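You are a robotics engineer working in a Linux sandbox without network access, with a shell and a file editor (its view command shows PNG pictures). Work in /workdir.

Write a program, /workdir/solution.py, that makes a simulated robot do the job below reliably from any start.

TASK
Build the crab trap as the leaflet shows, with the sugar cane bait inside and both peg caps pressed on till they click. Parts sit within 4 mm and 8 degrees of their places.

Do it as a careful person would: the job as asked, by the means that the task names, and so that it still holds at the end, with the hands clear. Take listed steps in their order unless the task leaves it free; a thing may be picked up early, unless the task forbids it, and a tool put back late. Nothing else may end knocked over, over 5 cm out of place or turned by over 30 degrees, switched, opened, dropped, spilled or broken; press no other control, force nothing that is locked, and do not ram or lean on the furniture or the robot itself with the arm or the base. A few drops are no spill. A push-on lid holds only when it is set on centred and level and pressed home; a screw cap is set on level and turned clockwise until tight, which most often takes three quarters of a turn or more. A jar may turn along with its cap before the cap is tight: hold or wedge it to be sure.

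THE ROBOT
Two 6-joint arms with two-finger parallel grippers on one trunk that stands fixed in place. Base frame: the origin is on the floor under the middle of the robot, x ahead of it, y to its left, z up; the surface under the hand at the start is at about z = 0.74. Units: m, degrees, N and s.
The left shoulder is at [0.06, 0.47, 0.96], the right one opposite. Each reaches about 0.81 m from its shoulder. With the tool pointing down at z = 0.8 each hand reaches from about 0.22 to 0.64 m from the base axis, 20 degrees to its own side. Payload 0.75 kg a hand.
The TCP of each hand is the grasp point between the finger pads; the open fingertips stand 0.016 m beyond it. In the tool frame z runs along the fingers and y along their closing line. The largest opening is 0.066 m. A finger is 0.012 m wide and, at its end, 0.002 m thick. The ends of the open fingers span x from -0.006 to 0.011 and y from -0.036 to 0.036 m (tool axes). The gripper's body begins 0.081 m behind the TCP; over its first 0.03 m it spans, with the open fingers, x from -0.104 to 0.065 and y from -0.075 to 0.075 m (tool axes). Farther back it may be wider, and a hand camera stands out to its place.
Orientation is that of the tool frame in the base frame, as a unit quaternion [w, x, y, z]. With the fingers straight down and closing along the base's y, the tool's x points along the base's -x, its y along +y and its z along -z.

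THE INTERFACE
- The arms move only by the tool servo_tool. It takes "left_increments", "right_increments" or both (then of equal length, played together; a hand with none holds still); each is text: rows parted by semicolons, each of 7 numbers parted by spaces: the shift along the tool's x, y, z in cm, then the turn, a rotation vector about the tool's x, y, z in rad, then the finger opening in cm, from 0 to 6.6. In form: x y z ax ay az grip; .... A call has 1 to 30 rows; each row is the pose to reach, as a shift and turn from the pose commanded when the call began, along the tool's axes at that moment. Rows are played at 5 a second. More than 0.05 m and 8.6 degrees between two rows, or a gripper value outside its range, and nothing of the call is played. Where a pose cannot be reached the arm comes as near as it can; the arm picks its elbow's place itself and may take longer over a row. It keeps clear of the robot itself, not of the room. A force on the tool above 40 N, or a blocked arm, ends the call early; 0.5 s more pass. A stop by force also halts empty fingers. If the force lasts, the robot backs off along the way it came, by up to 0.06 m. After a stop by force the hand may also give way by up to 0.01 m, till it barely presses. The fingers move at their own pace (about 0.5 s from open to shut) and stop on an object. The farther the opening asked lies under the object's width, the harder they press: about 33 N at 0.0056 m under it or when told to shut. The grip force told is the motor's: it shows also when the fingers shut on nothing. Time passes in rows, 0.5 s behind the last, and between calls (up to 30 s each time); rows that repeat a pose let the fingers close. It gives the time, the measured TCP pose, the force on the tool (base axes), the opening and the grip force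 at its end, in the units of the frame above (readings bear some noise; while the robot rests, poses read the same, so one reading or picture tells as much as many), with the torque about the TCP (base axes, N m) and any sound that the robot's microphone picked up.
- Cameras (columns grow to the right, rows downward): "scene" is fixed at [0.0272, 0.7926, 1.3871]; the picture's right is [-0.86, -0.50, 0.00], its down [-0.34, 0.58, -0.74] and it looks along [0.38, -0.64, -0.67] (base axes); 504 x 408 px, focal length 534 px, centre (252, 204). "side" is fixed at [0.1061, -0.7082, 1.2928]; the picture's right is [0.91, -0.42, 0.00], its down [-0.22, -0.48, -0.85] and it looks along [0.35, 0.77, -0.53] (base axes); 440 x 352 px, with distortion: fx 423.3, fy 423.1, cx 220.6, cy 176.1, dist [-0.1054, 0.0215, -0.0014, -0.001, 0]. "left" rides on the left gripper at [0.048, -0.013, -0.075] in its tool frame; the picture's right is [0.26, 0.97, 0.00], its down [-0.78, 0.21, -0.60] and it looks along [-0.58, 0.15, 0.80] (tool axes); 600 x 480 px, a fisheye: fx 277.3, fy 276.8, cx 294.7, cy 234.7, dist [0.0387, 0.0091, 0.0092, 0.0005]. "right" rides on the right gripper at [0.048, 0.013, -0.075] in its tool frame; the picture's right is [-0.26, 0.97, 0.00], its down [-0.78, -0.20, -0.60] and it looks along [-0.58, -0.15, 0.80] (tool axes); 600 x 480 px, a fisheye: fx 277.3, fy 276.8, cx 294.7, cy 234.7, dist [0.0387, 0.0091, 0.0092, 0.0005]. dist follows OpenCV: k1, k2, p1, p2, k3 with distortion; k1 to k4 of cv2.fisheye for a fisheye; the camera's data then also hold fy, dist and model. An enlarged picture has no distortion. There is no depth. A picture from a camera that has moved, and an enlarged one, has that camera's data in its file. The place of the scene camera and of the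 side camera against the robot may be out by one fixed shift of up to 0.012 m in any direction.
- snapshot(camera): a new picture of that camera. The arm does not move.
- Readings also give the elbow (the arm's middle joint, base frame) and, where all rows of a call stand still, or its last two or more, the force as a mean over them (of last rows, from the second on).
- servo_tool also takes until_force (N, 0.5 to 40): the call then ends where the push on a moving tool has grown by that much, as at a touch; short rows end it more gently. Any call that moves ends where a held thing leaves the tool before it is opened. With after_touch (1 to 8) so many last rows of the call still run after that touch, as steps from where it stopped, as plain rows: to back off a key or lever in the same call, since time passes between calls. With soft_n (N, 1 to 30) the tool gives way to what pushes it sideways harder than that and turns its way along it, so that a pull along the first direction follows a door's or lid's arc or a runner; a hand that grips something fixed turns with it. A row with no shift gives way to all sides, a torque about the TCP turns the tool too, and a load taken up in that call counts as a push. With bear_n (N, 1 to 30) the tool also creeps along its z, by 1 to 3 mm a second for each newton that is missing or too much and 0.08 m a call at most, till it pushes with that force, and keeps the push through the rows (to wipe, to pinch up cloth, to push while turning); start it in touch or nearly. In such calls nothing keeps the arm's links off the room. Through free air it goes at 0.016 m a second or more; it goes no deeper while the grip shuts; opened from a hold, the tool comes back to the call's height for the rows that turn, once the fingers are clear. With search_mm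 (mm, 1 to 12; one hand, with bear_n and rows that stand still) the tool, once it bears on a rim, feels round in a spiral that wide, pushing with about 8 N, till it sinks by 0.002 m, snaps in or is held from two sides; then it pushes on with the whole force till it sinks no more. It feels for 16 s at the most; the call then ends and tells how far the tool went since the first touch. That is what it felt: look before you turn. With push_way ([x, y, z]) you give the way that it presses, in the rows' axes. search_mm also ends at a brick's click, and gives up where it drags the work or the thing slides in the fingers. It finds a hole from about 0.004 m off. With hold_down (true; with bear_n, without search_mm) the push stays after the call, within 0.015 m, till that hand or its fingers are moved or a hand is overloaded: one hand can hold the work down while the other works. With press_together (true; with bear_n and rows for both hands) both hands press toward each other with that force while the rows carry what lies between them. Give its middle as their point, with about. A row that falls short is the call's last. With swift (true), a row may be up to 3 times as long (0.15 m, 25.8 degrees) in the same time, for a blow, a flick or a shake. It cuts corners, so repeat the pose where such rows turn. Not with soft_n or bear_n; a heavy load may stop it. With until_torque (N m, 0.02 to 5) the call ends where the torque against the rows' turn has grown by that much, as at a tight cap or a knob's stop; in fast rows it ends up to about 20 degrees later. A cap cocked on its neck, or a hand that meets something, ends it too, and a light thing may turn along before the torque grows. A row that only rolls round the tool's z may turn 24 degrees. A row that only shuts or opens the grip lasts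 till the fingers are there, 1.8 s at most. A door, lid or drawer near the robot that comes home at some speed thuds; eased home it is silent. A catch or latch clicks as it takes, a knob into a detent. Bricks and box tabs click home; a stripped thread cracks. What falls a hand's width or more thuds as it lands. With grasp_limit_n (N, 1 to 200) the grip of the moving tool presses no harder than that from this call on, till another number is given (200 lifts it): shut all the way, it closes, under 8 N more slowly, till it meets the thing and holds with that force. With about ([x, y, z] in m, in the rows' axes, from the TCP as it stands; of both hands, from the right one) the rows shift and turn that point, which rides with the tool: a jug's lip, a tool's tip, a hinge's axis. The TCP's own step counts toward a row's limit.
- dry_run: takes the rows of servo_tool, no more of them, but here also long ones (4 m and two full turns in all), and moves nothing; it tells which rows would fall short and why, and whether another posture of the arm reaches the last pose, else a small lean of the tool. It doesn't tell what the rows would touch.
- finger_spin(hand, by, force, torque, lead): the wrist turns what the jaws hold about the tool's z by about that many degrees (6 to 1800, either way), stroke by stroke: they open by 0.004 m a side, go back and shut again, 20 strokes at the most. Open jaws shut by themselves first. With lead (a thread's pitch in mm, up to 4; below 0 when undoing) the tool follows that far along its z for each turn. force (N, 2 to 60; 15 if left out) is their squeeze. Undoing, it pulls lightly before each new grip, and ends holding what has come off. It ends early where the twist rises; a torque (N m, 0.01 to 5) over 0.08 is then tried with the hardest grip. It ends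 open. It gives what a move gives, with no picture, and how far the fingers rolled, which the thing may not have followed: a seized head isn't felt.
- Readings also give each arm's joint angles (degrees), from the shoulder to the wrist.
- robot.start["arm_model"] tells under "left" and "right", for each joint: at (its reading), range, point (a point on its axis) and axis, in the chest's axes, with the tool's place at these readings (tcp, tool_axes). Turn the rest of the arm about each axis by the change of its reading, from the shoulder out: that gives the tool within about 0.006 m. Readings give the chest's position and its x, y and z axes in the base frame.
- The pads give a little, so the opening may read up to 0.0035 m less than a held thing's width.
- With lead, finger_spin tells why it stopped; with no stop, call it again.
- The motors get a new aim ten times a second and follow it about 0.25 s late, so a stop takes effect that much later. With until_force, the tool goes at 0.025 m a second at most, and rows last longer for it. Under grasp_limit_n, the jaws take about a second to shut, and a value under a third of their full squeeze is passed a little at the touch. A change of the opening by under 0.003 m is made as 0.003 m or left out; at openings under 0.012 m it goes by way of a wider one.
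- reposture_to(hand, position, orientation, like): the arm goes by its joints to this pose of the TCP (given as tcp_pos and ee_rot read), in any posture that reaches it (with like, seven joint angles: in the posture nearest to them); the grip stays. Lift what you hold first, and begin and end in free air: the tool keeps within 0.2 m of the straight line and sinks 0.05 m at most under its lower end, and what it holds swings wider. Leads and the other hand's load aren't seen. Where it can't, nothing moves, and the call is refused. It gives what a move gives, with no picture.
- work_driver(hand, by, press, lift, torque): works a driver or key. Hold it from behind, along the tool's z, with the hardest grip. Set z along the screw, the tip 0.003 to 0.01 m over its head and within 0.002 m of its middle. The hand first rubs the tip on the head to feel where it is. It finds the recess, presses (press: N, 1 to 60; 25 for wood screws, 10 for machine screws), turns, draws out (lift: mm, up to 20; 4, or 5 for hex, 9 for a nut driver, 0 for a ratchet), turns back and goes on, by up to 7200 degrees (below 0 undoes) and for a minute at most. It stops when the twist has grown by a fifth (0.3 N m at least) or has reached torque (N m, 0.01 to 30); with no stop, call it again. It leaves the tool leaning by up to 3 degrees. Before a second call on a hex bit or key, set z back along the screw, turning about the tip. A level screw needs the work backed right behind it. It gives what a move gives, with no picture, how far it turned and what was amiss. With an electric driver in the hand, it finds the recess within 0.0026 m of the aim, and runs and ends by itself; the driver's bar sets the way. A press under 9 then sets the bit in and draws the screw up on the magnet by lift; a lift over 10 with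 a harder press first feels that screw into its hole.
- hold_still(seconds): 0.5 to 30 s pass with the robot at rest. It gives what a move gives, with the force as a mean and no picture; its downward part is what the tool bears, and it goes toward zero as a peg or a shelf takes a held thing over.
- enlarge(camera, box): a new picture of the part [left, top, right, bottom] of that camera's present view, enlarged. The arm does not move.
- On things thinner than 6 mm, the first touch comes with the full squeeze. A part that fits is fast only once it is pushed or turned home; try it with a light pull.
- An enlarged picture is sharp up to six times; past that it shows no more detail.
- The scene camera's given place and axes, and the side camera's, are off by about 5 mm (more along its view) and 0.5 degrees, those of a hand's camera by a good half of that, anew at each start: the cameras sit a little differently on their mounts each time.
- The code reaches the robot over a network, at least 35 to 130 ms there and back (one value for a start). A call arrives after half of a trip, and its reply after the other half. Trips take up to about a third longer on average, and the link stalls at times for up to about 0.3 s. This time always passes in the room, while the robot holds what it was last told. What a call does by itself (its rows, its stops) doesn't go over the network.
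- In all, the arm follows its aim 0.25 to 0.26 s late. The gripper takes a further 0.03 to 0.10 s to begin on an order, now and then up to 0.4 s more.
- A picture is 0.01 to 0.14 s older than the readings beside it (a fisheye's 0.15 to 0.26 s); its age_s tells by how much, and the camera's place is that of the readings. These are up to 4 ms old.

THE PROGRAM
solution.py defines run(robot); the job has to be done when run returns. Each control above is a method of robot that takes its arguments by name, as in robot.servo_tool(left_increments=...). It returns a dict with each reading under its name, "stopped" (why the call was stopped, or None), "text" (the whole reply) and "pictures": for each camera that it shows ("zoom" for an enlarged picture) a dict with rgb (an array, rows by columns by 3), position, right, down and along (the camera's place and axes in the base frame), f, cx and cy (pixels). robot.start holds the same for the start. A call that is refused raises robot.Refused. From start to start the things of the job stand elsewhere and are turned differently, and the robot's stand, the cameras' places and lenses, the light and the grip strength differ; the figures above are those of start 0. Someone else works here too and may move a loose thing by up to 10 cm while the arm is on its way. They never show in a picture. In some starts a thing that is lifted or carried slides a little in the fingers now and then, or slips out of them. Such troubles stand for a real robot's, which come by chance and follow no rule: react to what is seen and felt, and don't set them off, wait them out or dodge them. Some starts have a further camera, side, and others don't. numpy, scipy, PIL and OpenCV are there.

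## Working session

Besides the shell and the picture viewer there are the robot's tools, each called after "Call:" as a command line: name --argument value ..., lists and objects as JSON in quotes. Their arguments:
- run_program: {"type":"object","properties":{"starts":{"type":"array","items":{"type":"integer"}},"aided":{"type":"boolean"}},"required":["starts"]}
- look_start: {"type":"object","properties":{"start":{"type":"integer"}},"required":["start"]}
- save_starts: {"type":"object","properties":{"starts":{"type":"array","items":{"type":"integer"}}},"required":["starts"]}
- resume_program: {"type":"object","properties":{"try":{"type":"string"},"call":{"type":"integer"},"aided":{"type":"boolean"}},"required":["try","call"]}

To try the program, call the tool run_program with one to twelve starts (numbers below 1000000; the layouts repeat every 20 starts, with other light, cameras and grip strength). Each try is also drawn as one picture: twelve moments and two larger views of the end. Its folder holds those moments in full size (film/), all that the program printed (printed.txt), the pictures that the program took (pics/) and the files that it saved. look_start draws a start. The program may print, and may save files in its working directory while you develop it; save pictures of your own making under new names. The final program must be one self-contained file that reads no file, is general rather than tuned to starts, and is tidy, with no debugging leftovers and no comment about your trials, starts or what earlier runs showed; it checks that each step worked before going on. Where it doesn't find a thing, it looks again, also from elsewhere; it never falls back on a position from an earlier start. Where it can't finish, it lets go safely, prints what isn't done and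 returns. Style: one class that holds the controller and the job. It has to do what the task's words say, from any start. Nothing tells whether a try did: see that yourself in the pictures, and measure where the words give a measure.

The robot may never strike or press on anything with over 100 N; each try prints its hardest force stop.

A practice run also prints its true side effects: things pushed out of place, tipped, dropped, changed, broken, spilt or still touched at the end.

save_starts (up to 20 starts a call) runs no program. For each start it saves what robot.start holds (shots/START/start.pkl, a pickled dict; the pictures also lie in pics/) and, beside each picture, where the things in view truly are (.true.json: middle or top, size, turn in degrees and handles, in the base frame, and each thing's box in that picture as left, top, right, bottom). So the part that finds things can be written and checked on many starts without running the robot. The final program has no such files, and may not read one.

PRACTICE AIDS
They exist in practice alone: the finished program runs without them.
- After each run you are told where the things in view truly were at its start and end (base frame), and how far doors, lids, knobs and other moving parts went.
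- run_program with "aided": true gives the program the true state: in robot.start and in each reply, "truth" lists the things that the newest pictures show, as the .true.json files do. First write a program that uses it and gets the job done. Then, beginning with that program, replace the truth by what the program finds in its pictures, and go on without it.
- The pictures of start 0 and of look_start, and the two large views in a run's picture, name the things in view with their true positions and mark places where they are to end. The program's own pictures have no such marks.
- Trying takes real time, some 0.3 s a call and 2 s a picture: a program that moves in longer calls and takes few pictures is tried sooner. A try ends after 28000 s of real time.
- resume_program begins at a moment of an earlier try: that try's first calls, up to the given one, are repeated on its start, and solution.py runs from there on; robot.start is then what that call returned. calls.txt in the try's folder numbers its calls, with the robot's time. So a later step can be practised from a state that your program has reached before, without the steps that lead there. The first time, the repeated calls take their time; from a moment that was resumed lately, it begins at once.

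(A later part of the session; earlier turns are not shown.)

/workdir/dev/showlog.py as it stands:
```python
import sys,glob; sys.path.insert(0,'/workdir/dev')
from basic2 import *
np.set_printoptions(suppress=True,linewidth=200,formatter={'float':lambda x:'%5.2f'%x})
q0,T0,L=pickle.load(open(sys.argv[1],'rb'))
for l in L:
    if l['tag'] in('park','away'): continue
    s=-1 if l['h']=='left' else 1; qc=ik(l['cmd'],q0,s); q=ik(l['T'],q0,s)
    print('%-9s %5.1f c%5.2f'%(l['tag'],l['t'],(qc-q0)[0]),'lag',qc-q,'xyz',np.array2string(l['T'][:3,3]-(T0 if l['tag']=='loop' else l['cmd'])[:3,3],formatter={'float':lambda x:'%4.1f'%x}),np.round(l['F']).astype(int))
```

```bash
cd /workdir; python3 dev/showlog.py $(ls -d runs/* | tail -1)/log.pkl
```

```text
go          3.4 c-0.00 lag [ 0.35 -0.29  0.50 -0.08 -0.78 -0.31] xyz [ 1.8  2.3  0.1] [-7 11 -3]
wait        5.0 c-0.00 lag [ 0.33 -0.28  0.51 -0.08 -0.64 -0.22] xyz [ 2.0  1.8  0.2] [-7 10 -2]
wait        7.6 c-0.00 lag [ 0.29 -0.33  0.68 -0.08 -0.75 -0.26] xyz [ 1.8  1.4  0.6] [-6 10 -3]
wait       12.2 c-0.00 lag [ 0.25 -0.37  0.76 -0.08 -0.64 -0.30] xyz [ 1.9  0.6  0.7] [-5  7 -2]
stair      13.0 c 0.20 lag [ 0.51 -0.15  0.79  0.04 -0.19 -0.03] xyz [ 5.1  0.9  2.7] [-2  5 -1]
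stair      13.8 c 0.40 lag [ 0.45  0.03  0.89  0.24 -0.05  0.15] xyz [ 5.7  0.3  4.9] [ 2 -2  3]
stair      14.6 c 0.60 lag [ 0.45  0.02  0.63  0.10 -0.31  0.15] xyz [ 4.2  1.4  3.5] [0 2 1]
stair      15.3 c 0.80 lag [ 0.30  0.38  0.02  0.20  0.14  0.23] xyz [ 3.1  1.4  3.4] [-1  2  1]
stair      16.1 c 1.00 lag [ 0.34  0.34  0.25  0.07  0.07  0.27] xyz [ 3.3  0.8  4.3] [1 1 1]
stair      17.0 c 1.20 lag [ 0.17  0.53  0.09  0.24  0.34  0.10] xyz [ 2.7  0.1  5.0] [-1  2  2]
stair      17.8 c 1.40 lag [ 0.41  0.40  0.35 -0.06 -0.00  0.38] xyz [ 3.6  0.8  5.3] [-2  4  1]
stair      18.6 c 1.60 lag [ 0.06  0.43  0.44  0.25 -0.00  0.03] xyz [ 2.1 -0.6  5.9] [-1  3  1]
stair      19.4 c 1.40 lag [-0.11  0.18  0.27 -0.04 -0.41 -0.15] xyz [-1.1 -0.2  3.0] [-3  5 -1]
stair      20.4 c 1.20 lag [-0.35  0.01  0.04  0.18 -0.06 -0.39] xyz [-2.1 -1.2  0.3] [ 0 -2  1]
stair      21.2 c 1.00 lag [-0.42 -0.36  0.13 -0.01 -0.55 -0.47] xyz [-3.9 -0.9 -2.4] [-6  7 -2]
stair      22.0 c 0.80 lag [-0.50 -0.40 -0.25  0.14 -0.26 -0.32] xyz [-4.2 -0.7 -4.8] [-3  4 -3]
stair      22.8 c 0.60 lag [-0.51 -0.61 -0.30  0.12 -0.27 -0.44] xyz [-4.5 -0.6 -6.9] [-4  5 -4]
stair      23.6 c 0.40 lag [-0.25 -0.77 -0.27 -0.13 -0.34 -0.32] xyz [-3.4  0.2 -8.2] [-1  1 -3]
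stair      24.4 c 0.20 lag [-0.39 -1.05 -0.22  0.08 -0.32 -0.47] xyz [-3.6 -0.4 -10.4] [-2  0 -4]
stair      25.2 c 0.00 lag [-0.33 -0.85 -0.41  0.06 -0.12 -0.52] xyz [-3.2 -0.2 -9.7] [ 2 -4 -3]
stair      26.0 c-0.20 lag [-0.43 -1.00 -0.44  0.03 -0.05 -0.62] xyz [-3.9 -0.9 -11.2] [ 2 -2 -4]
stair      26.8 c-0.40 lag [-0.36 -1.03 -0.37  0.00 -0.20 -0.56] xyz [-3.6 -0.5 -11.2] [ 1 -2 -2]
stair      27.6 c-0.60 lag [-0.22 -1.20 -0.09 -0.19 -0.43 -0.42] xyz [-3.0 -0.5 -11.3] [-1  0 -4]
stair      28.4 c-0.80 lag [-0.19 -1.29 -0.15 -0.23 -0.40 -0.38] xyz [-2.8 -0.4 -12.4] [ 0  0 -4]
stair      29.2 c-1.00 lag [-0.10 -1.27 -0.30 -0.36 -0.29 -0.18] xyz [-2.6 -0.1 -13.1] [ 0 -2 -3]
stair      29.9 c-1.20 lag [-0.24 -1.23 -0.18  0.08 -0.39 -0.33] xyz [-2.3 -0.1 -12.2] [-2  0 -5]
stair      30.7 c-1.40 lag [-0.24 -1.15 -0.28 -0.14 -0.32 -0.33] xyz [-2.9 -0.5 -12.0] [ 0 -2 -4]
stair      31.5 c-1.60 lag [-0.19 -1.13  0.04 -0.28 -0.53 -0.37] xyz [-2.7 -0.8 -10.2] [-1  2 -5]
stair      32.3 c-1.40 lag [ 0.08 -0.90  0.16 -0.25  0.05 -0.11] xyz [ 0.7 -1.1 -7.3] [ 6 -7  1]
stair      33.1 c-1.20 lag [ 0.26 -0.69  0.37 -0.04 -0.26  0.07] xyz [ 2.2  0.7 -4.3] [1 0 0]
stair      33.9 c-1.00 lag [ 0.26 -0.48  0.59  0.18 -0.42  0.07] xyz [ 2.8  1.1 -1.2] [ 0  0 -2]
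stair      34.8 c-0.80 lag [ 0.44 -0.32  0.10 -0.10  0.18  0.14] xyz [ 3.6  1.2 -2.3] [ 6 -9  3]
stair      35.6 c-0.60 lag [ 0.42 -0.14  0.21  0.11  0.16  0.23] xyz [ 4.1  1.3 -0.1] [ 6 -7  2]
stair      36.5 c-0.40 lag [ 0.20  0.15 -0.14  0.33  0.49 -0.00] xyz [ 3.0  0.7  0.7] [ 4 -5  3]
stair      37.3 c-0.20 lag [ 0.22  0.22  0.03  0.04 -0.13  0.14] xyz [ 1.5  1.6  2.2] [-5  9 -1]
stair      38.1 c 0.00 lag [ 0.19  0.35  0.15  0.25  0.23  0.12] xyz [ 2.8  0.5  3.9] [ 4 -4  3]
wait       39.7 c 0.00 lag [ 0.18  0.40  0.00  0.25  0.32  0.10] xyz [ 2.6  0.6  3.6] [ 3 -3  3]
wait       42.3 c 0.00 lag [ 0.16  0.32  0.02  0.16  0.30  0.08] xyz [ 2.2  0.3  3.0] [ 2 -3  3]
app1       44.3 c 0.00 lag [-0.11 -0.95 -0.64 -0.26 -0.28 -0.30] xyz [-3.3  1.4 -11.7] [ 0  1 -4]
app1       46.3 c-0.00 lag [ 0.19  0.23  0.77  0.00 -0.03  0.34] xyz [ 2.8 -1.1  6.1] [-1  2  0]
app3       48.4 c 0.00 lag [-0.27 -0.45 -1.40 -0.26  0.32 -0.23] xyz [-4.9  1.3 -11.3] [ 0  0 -4]
app3       50.6 c 0.00 lag [ 0.23  0.55  0.29  0.08  0.20  0.27] xyz [ 2.8  0.1  6.5] [ 2 -3  3]
app10      54.3 c 0.00 lag [-0.13 -1.28 -0.13 -0.34 -0.20 -0.20] xyz [-2.4 -0.6 -12.1] [ 3 -3 -3]
app10      57.9 c 0.00 lag [ 0.32  0.41  0.14  0.08  0.18  0.24] xyz [ 3.1  1.0  4.4] [-2  3  0]
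app25      64.5 c 0.00 lag [-0.29 -0.90 -0.68 -0.02  0.12 -0.48] xyz [-3.2  0.0 -11.5] [-1  1 -4]
app25      71.2 c 0.00 lag [ 0.35  0.53  0.17  0.08  0.36  0.27] xyz [ 3.7  0.6  5.6] [ 3 -2  3]
dith1.2_8  74.8 c 0.00 lag [ 0.02 -0.09 -0.52 -0.00 -0.04  0.05] xyz [-1.0  1.7 -3.5] [-6  8 -3]
dith1.2_8  78.4 c 0.00 lag [ 0.03 -0.33 -0.65 -0.09  0.25 -0.05] xyz [-0.8  1.1 -6.3] [ 2 -1 -1]
dith1.2_14  83.4 c 0.00 lag [-0.06  0.10 -0.18  0.08 -0.17 -0.13] xyz [-0.9  0.9  0.0] [-8 10 -2]
dith1.2_14  88.1 c 0.00 lag [ 0.09 -0.71 -0.31 -0.17  0.21 -0.21] xyz [ 0.1  0.3 -7.9] [ 5 -8  0]
dith0.8_20  94.1 c 0.00 lag [-0.01 -0.37  0.25 -0.00 -0.20  0.03] xyz [ 0.1 -0.3 -2.0] [ 2 -4  0]
dith0.8_20 100.2 c 0.00 lag [ 0.08  0.02 -0.41 -0.08  0.15  0.00] xyz [-0.2  1.0 -2.0] [-1  2 -2]
back      101.7 c-0.00 lag [-0.29  0.30  0.30  0.17  0.04 -0.59] xyz [-1.0 -2.0  4.3] [ 3 -6  4]
loop      102.5 c-0.28 lag [-0.18  0.57  0.31  0.16  0.09 -0.34] xyz [ 0.8  0.4  2.4] [ 2 -4  3]
loop      103.3 c-0.18 lag [-0.12  0.75  0.29  0.24  0.17 -0.12] xyz [ 0.8  0.4  1.5] [ 1 -2  3]
loop      104.2 c-0.12 lag [-0.05  0.60  0.09 -0.08 -0.12  0.12] xyz [-1.4  1.1 -2.4] [-2  1  2]
loop      105.0 c-0.05 lag [ 0.06  0.33 -0.21 -0.17 -0.13  0.40] xyz [ 0.0  1.2 -3.9] [-7  9 -3]
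loop      105.8 c 0.06 lag [ 0.15 -0.00 -0.13  0.07 -0.27  0.40] xyz [ 1.2  1.0 -2.6] [-5  9 -3]
loop      106.6 c 0.15 lag [ 0.23 -0.35 -0.02  0.23 -0.37  0.07] xyz [ 1.2  0.6 -2.5] [-5  7 -4]
back      108.2 c-0.00 lag [-0.16 -0.83 -0.11 -0.33 -0.52  0.58] xyz [-3.2  0.2 -7.9] [ 0  1 -2]
loop      109.0 c-0.15 lag [-0.14 -0.91 -0.24 -0.42  0.26  0.30] xyz [ 1.1 -1.9 -1.4] [  6 -10   0]
loop      109.8 c-0.14 lag [-0.11 -0.62 -0.46 -0.16  0.76  0.02] xyz [ 1.4 -0.1  1.4] [  8 -12   3]
loop      110.6 c-0.11 lag [-0.09 -0.31 -0.70 -0.00  0.53 -0.26] xyz [-0.4  1.9  1.5] [ 0  0 -1]
loop      111.4 c-0.09 lag [-0.09  0.10 -1.02  0.16  0.27 -0.23] xyz [-0.8  2.1  2.0] [-5  7 -4]
loop      112.2 c-0.09 lag [-0.09  0.39 -0.39  0.24 -0.24 -0.19] xyz [ 0.4 -0.1  5.9] [-7  9 -2]
loop      113.0 c-0.09 lag [-0.03  0.70  0.03  0.25  0.16 -0.10] xyz [ 2.0 -2.0  5.0] [-2  0  2]
back      114.6 c-0.00 lag [ 0.05 -0.08  0.48  0.24 -0.81 -0.14] xyz [ 0.4  1.6  1.8] [-8 12 -3]
loop      115.4 c 0.05 lag [ 0.13 -0.22  1.00  0.24 -0.54 -0.15] xyz [ 2.2 -1.9  1.5] [0 1 0]
loop      116.2 c 0.13 lag [ 0.24 -0.28  0.84  0.24 -0.15 -0.11] xyz [ 1.3 -0.1 -1.4] [ 3 -4  2]
loop      116.9 c 0.24 lag [ 0.34 -0.39  0.73  0.24  0.06 -0.08] xyz [ 1.0  0.2 -1.5] [ 3 -3  2]
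loop      117.7 c 0.34 lag [ 0.36 -0.49  0.30  0.16  0.18 -0.02] xyz [-0.7  0.8 -3.1] [  7 -10   3]
loop      118.5 c 0.36 lag [ 0.33 -0.62  0.05  0.16 -0.40 -0.02] xyz [-1.9  2.2 -2.5] [-4  7 -5]
loop      119.3 c 0.33 lag [ 0.30 -0.79  0.10 -0.09 -0.37 -0.01] xyz [-0.7 -0.9 -1.2] [-2  3 -3]
back      120.1 c-0.00 lag [-0.03 -0.15  0.05  0.08  0.18  0.00] xyz [ 0.5 -0.7 -1.1] [ 2 -2  1]
down      120.9 c-0.00 lag [-0.02 -0.10  0.45  0.08 -0.10  0.01] xyz [ 0.8 -1.0  1.4] [ 5 -7  3]
down      121.7 c-0.00 lag [-0.03 -0.07  0.53  0.08 -0.06  0.00] xyz [ 1.0 -1.4  2.2] [ 4 -5  3]
down      122.5 c-0.00 lag [-0.07 -0.11  0.53  0.08 -0.18 -0.04] xyz [ 0.5 -1.3  1.8] [ 4 -6  3]
down      123.3 c-0.00 lag [-0.01 -0.03  0.61  0.00 -0.25  0.02] xyz [ 0.7 -1.2  2.9] [ 3 -6  3]
down      124.2 c-0.00 lag [-0.03  0.03  0.73  0.08 -0.36  0.01] xyz [ 0.9 -1.2  4.1] [ 3 -4  3]
down      125.0 c-0.00 lag [-0.04  0.08  0.68  0.09 -0.19 -0.01] xyz [ 1.0 -1.6  4.3] [ 2 -3  4]
down      125.8 c-0.00 lag [-0.03  0.17  0.83  0.09 -0.28  0.00] xyz [ 1.3 -1.8  5.9] [ 1 -2  4]
down      126.6 c-0.00 lag [-0.08  0.17  0.73  0.17 -0.25 -0.17] xyz [ 1.0 -1.7  5.3] [ 1 -2  4]
down      127.4 c-0.00 lag [-0.01  0.14  1.05  0.00 -0.54  0.02] xyz [ 1.2 -1.9  6.7] [ 0 -2  4]
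down      128.2 c-0.00 lag [ 0.03  0.18  0.97  0.00 -0.50  0.06] xyz [ 1.4 -1.6  6.7] [ 2 -2  3]
down      129.0 c-0.00 lag [ 0.01  0.28  0.88  0.01 -0.35  0.04] xyz [ 1.4 -1.9  7.1] [ 1 -2  4]
down      129.8 c-0.00 lag [-0.04  0.24  0.78  0.09 -0.45 -0.01] xyz [ 0.9 -1.4  6.2] [ 1 -3  4]
down      130.6 c-0.00 lag [-0.04  0.44  0.15  0.09 -0.02 -0.02] xyz [ 0.3 -0.6  4.7] [ 2 -4  2]
down      131.3 c-0.00 lag [-0.05  0.36  0.64  0.09 -0.28 -0.03] xyz [ 0.9 -1.6  6.6] [ 1 -1  3]
down      132.1 c-0.00 lag [ 0.01  0.11  1.02  0.00 -0.48  0.05] xyz [ 1.6 -2.1  6.3] [ 1 -2  4]
```

```bash
cd /workdir; ls; ls dev runs; wc -l dev/*.py; cat dev/geo.py dev/parts.py
```

```text
dev
pics
runs
shots
solution.py
start0
dev:
basic.py
basic2.py
cad.py
data6.py
finger.pkl
finger0.py
finger1.py
fit6.pkl
fit6.py
fric.py
geo.py
kin.py
mont.py
parts.py
showlog.py
tmp.pkl
world.py

runs:
002_start0
003_start0
004_start0
005_start0
005_start1
005_start13
005_start3
005_start4
006_start0
006_start13
006_start4
007_start0
008_start0
   21 dev/basic.py
   46 dev/basic2.py
   69 dev/cad.py
    8 dev/data6.py
   28 dev/finger0.py
   64 dev/finger1.py
   22 dev/fit6.py
   17 dev/fric.py
  101 dev/geo.py
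   22 dev/kin.py
   15 dev/mont.py
   52 dev/parts.py
    8 dev/showlog.py
  110 dev/world.py
  583 total
"""Dev-time geometry and fitting used to measure the parts."""
import numpy as np, cv2, json
from scipy.spatial.transform import Rotation as Rot
def rv2R(v): return Rot.from_rotvec(v).as_matrix()
def mkT(R=None,p=None):
    T=np.eye(4)
    if R is not None: T[:3,:3]=R
    if p is not None: T[:3,3]=p
    return T
def Rz(d): return rv2R([0,0,np.radians(d)])
def app(T,X): return X@T[:3,:3].T+T[:3,3]
def inv(T): return mkT(T[:3,:3].T,-T[:3,:3].T@T[:3,3])
class Cam:
    def __init__(s,d,bgr=None):
        s.d=d; R=np.array([d['right'],d['down'],d['along']]).T; u,_,vt=np.linalg.svd(R); s.T=mkT(u@vt,d['position'])
        s.f=np.array([d['f'],d.get('fy',d['f'])]); s.c=np.array([d['cx'],d['cy']])-0.5; s.model=d.get('model'); s.k=d.get('dist')
        s.bgr=bgr
        if bgr is not None:
            s.h,s.w=bgr.shape[:2]; s.im=cv2.GaussianBlur(bgr.astype(np.float32),(0,0),0.7)
    def px(s,C):
        if s.model=='fisheye':
            r=np.hypot(C[...,0],C[...,1])+1e-12; t=np.arctan2(r,C[...,2]); t2=t*t; k=s.k
            xy=C[...,:2]*(t*(1+t2*(k[0]+t2*(k[1]+t2*(k[2]+t2*k[3]))))/r)[...,None]
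        else:
            xy=C[...,:2]/np.maximum(C[...,2:],1e-4)
            if s.model=='radial':
                k=s.k; r2=(xy**2).sum(-1,keepdims=True); xy=xy*(1+k[0]*r2+k[1]*r2*r2)
        return xy*s.f+s.c
    def ray(s,uv):
        xy=(np.asarray(uv,float)-s.c)/s.f
        if s.model=='fisheye':
            d=np.linalg.norm(xy,axis=-1,keepdims=True)+1e-12; t=d.copy(); k=s.k
            for _ in range(20): t2=t*t; t=d/(1+t2*(k[0]+t2*(k[1]+t2*(k[2]+t2*k[3]))))
            return np.concatenate([xy/d*np.sin(t),np.cos(t)],-1)
        v=np.concatenate([xy,np.ones_like(xy[...,:1])],-1); return v/np.linalg.norm(v,axis=-1,keepdims=True)
def load(path):
    return Cam(json.load(open(path[:-4]+'.json')),cv2.imread(path))
# shape: boxes [x0,x1,y0,y1,z0,z1], cyls [cx,cy,r,z0,z1], rings [cx,cy,r,z] (mm)
def mirror(bs,ax):
    o=[]
    for b in bs:
        c=list(b); c[2*ax],c[2*ax+1]=-b[2*ax+1],-b[2*ax]; o+= [list(b),c]
    return o
def inside(B,Cy,P):
    m=np.zeros(len(P),bool)
    if len(B): m|=((P[:,None]>B[None,:,0::2])&(P[:,None]<B[None,:,1::2])).all(2).any(1)
    for c in Cy: m|=(np.hypot(P[:,0]-c[0],P[:,1]-c[1])<c[2])&(P[:,2]>c[3])&(P[:,2]<c[4])
    return m
def blocked(B,Cy,P,eye):
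    D=eye-P; L=np.linalg.norm(D,axis=1,keepdims=True); D=D/L; D[np.abs(D)<1e-9]=1e-9
    m=np.zeros(len(P),bool); e=0.15
    if len(B):
        a=(B[None,:,0::2]+e-P[:,None])/D[:,None]; b=(B[None,:,1::2]-e-P[:,None])/D[:,None]
        t0=np.minimum(a,b).max(2); t1=np.maximum(a,b).min(2); m|=((t1>np.maximum(t0,0))&(t0<L)).any(1)
    for c in Cy:
        o=P[:,:2]-c[:2]; A=(D[:,:2]**2).sum(1); Bq=(o*D[:,:2]).sum(1); q=Bq**2-A*((o**2).sum(1)-(c[2]-e)**2); sq=np.sqrt(np.maximum(q,0))
        za=(c[3]+e-P[:,2])/D[:,2]; zb=(c[4]-e-P[:,2])/D[:,2]
        t0=np.maximum((-Bq-sq)/A,np.minimum(za,zb)); t1=np.minimum((-Bq+sq)/A,np.maximum(za,zb))
        m|=(q>0)&(t1>np.maximum(t0,0))
    return m
def topo(sh,step):
    B=np.array(sh['box'],float).reshape(-1,6); Cy=np.array(sh.get('cyl',[]),float).reshape(-1,5); out=[]
    for i,b in enumerate(B):
        for ax in range(3):
            u,v=(ax+1)%3,(ax+2)%3; L=b[2*ax+1]-b[2*ax]; n=max(1,int(round(L/step)))
            for su in (0,1):
                for sv in (0,1):
                    for k in range(n):
                        f=[0,0,0]; f[ax]=(k+.5)/n; f[u]=su; f[v]=sv; out.append([i,ax]+f)
    if not out: return np.zeros((0,5))
    t=np.array(out); P,D=boxpts(B,t); ax=t[:,1].astype(int); I=np.eye(3); U=I[(ax+1)%3]*.2; V=I[(ax+2)%3]*.2
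    q=np.array([inside(B,Cy,P+a*U+b*V+0.013*D) for a,b in((1,1),(1,-1),(-1,-1),(-1,1))]).T; n=q.sum(1)
    keep=(n==1)|(n==3)|((n==2)&(q[:,0]==q[:,2]))
    t=t[keep]; P=P[keep]; _,i=np.unique(np.c_[np.round(P/step*1.5),t[:,1]],axis=0,return_index=True)
    return t[i]
def boxpts(B,t):
    b=B[t[:,0].astype(int)]; return b[:,0::2]+(b[:,1::2]-b[:,0::2])*t[:,2:], np.eye(3)[t[:,1].astype(int)]
def pts(sh,t,eye,counts=None,step=2.):
    B=np.array(sh['box'],float).reshape(-1,6); Ps,Ds=[],[]
    if len(t): P,D=boxpts(B,t); Ps.append(P); Ds.append(D)
    for c in sh.get('cyl',[]):
        o=eye[:2]-c[:2]; d=np.hypot(*o); a0=np.arctan2(o[1],o[0]); da=np.arccos(min(1,c[2]/d))
        z=c[3]+(c[4]-c[3])*np.linspace(.08,.92,14)
        for a in(a0+da,a0-da):
            Ps.append(np.c_[np.full(14,c[0]+c[2]*np.cos(a)),np.full(14,c[1]+c[2]*np.sin(a)),z]); Ds.append(np.tile([0,0,1.],(14,1)))
    for c in sh.get('ring',[]):
        a=np.arange(28)*2*np.pi/28; Ps.append(np.c_[c[0]+c[2]*np.cos(a),c[1]+c[2]*np.sin(a),np.full(28,c[3])]); Ds.append(np.c_[-np.sin(a),np.cos(a),0*a])
    return np.vstack(Ps),np.vstack(Ds)
def profile(cam,uv,n,R):
    o=np.arange(-R-1,R+1.01,0.5); tg=np.c_[-n[:,1],n[:,0]]; acc=0
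    for k in(-2,-1,0,1,2):
        M=(uv[:,None]+o[None,:,None]*n[:,None]+k*tg[:,None]).astype(np.float32)
        acc=acc+cv2.remap(cam.im,M[...,0],M[...,1],cv2.INTER_LINEAR,borderMode=cv2.BORDER_REPLICATE)
    acc=acc/5; g=np.linalg.norm(acc[:,4:]-acc[:,:-4],axis=2)
    return o[2:-2],g
def match(cam,uv,n,sig):
    o,g=profile(cam,uv,n,int(np.ceil(sig*2.5))+1)
    pk=(g[:,1:-1]>=g[:,:-2])&(g[:,1:-1]>g[:,2:]); den=g[:,:-2]-2*g[:,1:-1]+g[:,2:]
    pos=o[1:-1]+0.25*(g[:,:-2]-g[:,2:])/np.minimum(den,-1e-6)*pk
    st=g[:,1:-1]**2/(g[:,1:-1]**2+15**2)*pk*np.exp(-.5*(pos/sig)**2)
    w=st.sum(1); return (st*pos).sum(1)/(w+1e-9), w/(w+0.15)
from geo import *
def frame(p):
    X,Y,W,g,gd=p['X'],p['Y'],p['W'],p['g']/2,p['gd']; x0,y0=X-W,Y-W; cx,cy=p['cx'],p['cy']
    def post(h): return [[x0+gd,X,y0+gd,Y,p['base'],h],[x0,x0+gd,cy+g,Y,p['base'],h],[cx+g,X,y0,y0+gd,p['base'],h],[x0,cx-g,y0,cy-g,p['base'],h]]
    b=[[-125,125,-60,60,0,p['base']]]+mirror(post(132),1)+mirror(mirror(post(p['short']),0)[1::2],1)
    cyl=[[-p['px'],s*p['py'],p['pr'],p['short'],p['ptop']-p['pch']] for s in(1,-1)]+[[p['sx'],0,p['sr'],p['base'],p['stop']]]
    ring=[[-p['px'],s*p['py'],p['pr'],p['short']] for s in(1,-1)]+[[-p['px'],s*p['py'],p['pr']-p['pch'],p['ptop']] for s in(1,-1)]+[[p['sx'],0,p['sr'],p['stop']]]
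    return dict(box=b,cyl=cyl,ring=ring)
def slab(x0,x1,y,z0,z1,holes):
    b=[]; a=x0
    for c,h in holes:
        b+=[[a,c-h,-y,y,z0,z1],[c-h,c+h,h,y,z0,z1],[c-h,c+h,-y,-h,z0,z1]]; a=c+h
    return b+[[a,x1,-y,y,z0,z1]]
def roof(p):
    b=[[-111.5,111.5,-60,60,0,p['t']]]+slab(p['b0'],p['b1'],p['bw'],p['t'],26,[(p['h1'],p['w1']),(p['h2'],p['w2'])])
    return dict(box=b,ring=[[p['px'],s*p['py'],p['pr'],p['t']] for s in(1,-1)])
def rest(p):
    return dict(box=[[-p['tx'],p['tx'],-p['ty'],p['ty'],0,p['th']],[-p['X'],p['X'],-p['Y'],p['Y'],p['th'],p['seat']]]+mirror([[-p['X'],p['X'],p['gap'],p['Y'],p['seat'],63]],1))
def lever(p):
    c=-104.5+p['R']
    b=[[c+p['R']-2,104.5,-p['w'],p['w'],0,p['h']]]+[[p[k]-p['lw'],p[k]+p['lw'],-p['ly'],p['ly'],0,p['h']] for k in('l1','l2')]
    return dict(box=b,cyl=[[c,0,p['R'],0,p['h']]],ring=[[c,0,p['R'],0],[c,0,p['R'],p['h']],[c,0,p['r'],p['h']]])
def stick(p):
    return dict(box=[],cyl=[[0,0,p['r'],22,p['neck']],[0,0,p['R'],p['neck'],119-p['ch']]],ring=[[0,0,p['R'],p['neck']],[0,0,p['R'],119-p['ch']]])
def door(p):
    return dict(box=[[-p['t'],p['t'],-p['w'],p['w'],0,p['n']]]+mirror([[-p['t'],p['t'],p['nw'],p['w'],p['n'],140]],1))
def grille(p):
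    return dict(box=[[-4,4,-41.5,41.5,0,p['lo']],[-4,4,-41.5,41.5,p['hi'],75]]+mirror([[-4,4,p['iw'],41.5,p['lo'],p['hi']]],1))
P0=dict(frame=dict(X=125,Y=60,W=24,g=9.6,gd=6.5,cx=113,cy=48,base=12,short=87,px=113,py=48,pr=4,ptop=109,pch=1,sx=-65,sr=2.5,stop=30),
 roof=dict(t=8,b0=-80,b1=85,bw=12,h1=-52,w1=6,h2=0,w2=6,px=-99.5,py=48,pr=5),
 rest=dict(tx=5,ty=5,th=17,X=9,Y=14,seat=47,gap=7),
 lever=dict(R=11.5,r=6,w=5.5,h=12,l1=-53,l2=-28,lw=2,ly=11),
 stick=dict(r=4,R=11,neck=99,ch=2),door=dict(t=4,w=41.5,n=125,nw=7),grille=dict(lo=10,hi=65,iw=30))
FN=dict(frame=frame,roof=roof,rest=rest,lever=lever,stick=stick,door=door,grille=grille)
NAME={'trap frame':'frame','trap roof':'roof','lever rest':'rest','trap lever':'lever','trigger stick':'stick','drop door':'door','wire grille':'grille'}
P0['frame'].update(X=124.5,Y=59.5,W=24,g=9.5,gd=7.2,cx=112.5,cy=47.5,base=15.3,short=91,px=112.5,py=47.5,ptop=114,sx=-64.5,stop=35)
P0['roof'].update(t=10,b0=-76.5,b1=101,bw=14,h1=-50.5,w1=6.5,h2=13.5,w2=6,px=-99,py=47.5,pr=4.8)
P0['rest'].update(tx=5.5,ty=5.5,th=19.5,seat=45)
P0['lever'].update(r=6.3,w=6,l1=-44,l2=-15,lw=2.5,ly=11.5)
P0['door'].update(n=126,nw=7.2); P0['grille'].update(lo=12,hi=63,iw=30)
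def board(p): return dict(box=[[-p['L'],p['L'],-p['t'],p['t'],0,75]])
def tray(p):
    b=[[p['x0'],p['x1'],p['y0'],p['y1'],0,8]]+slab(p['b0'],p['b1'],p['bw'],8,p['bh'],[(p['h2'],p['w2']),(0,p['w1'])])
    return dict(box=b+[[p[k]-p['sw'],p[k]+p['sw'],p['s0'],p['s1'],8,18] for k in('sa','sb')])
def rack(p):
    return dict(box=[[-p['L'],p['L'],p['y0'],p['y1'],0,8]]+[[-p['l'],p['l'],c+min(s*p['g'],s*p['o']),c+max(s*p['g'],s*p['o']),8,p['h']] for c in(-62,0,62) for s in(1,-1)])
def cap(p): return dict(box=[],cyl=[[0,0,p['R'],0,20-p['ch']]],ring=[[0,0,p['R'],0],[0,0,p['R'],20-p['ch']]])
def bait(p): return dict(box=[],cyl=[[0,0,p['R'],0,40]],ring=[[0,0,p['R'],0],[0,0,p['R'],40]])
FN.update(board=board,tray=tray,rack=rack,cap=cap,bait=bait); NAME.update({'side board':'board','peg cap':'cap','sugar cane bait':'bait'})
P0.update(board=dict(L=106.5,t=4),cap=dict(R=10.5,ch=1),bait=dict(R=12.5))
P0.update(tray=dict(x0=-167,x1=83,y0=-22,y1=78,b0=-68,b1=16,bw=14,bh=33,w1=5.2,h2=-52,w2=6.2,sa=27,sb=-103,sw=5,s0=39,s1=73),rack=dict(L=115,y0=-88,y1=88,l=100,g=4.75,o=14.75,h=27))
P0['lever'].update(l1=-44,l2=-18,ly=11.5)
```

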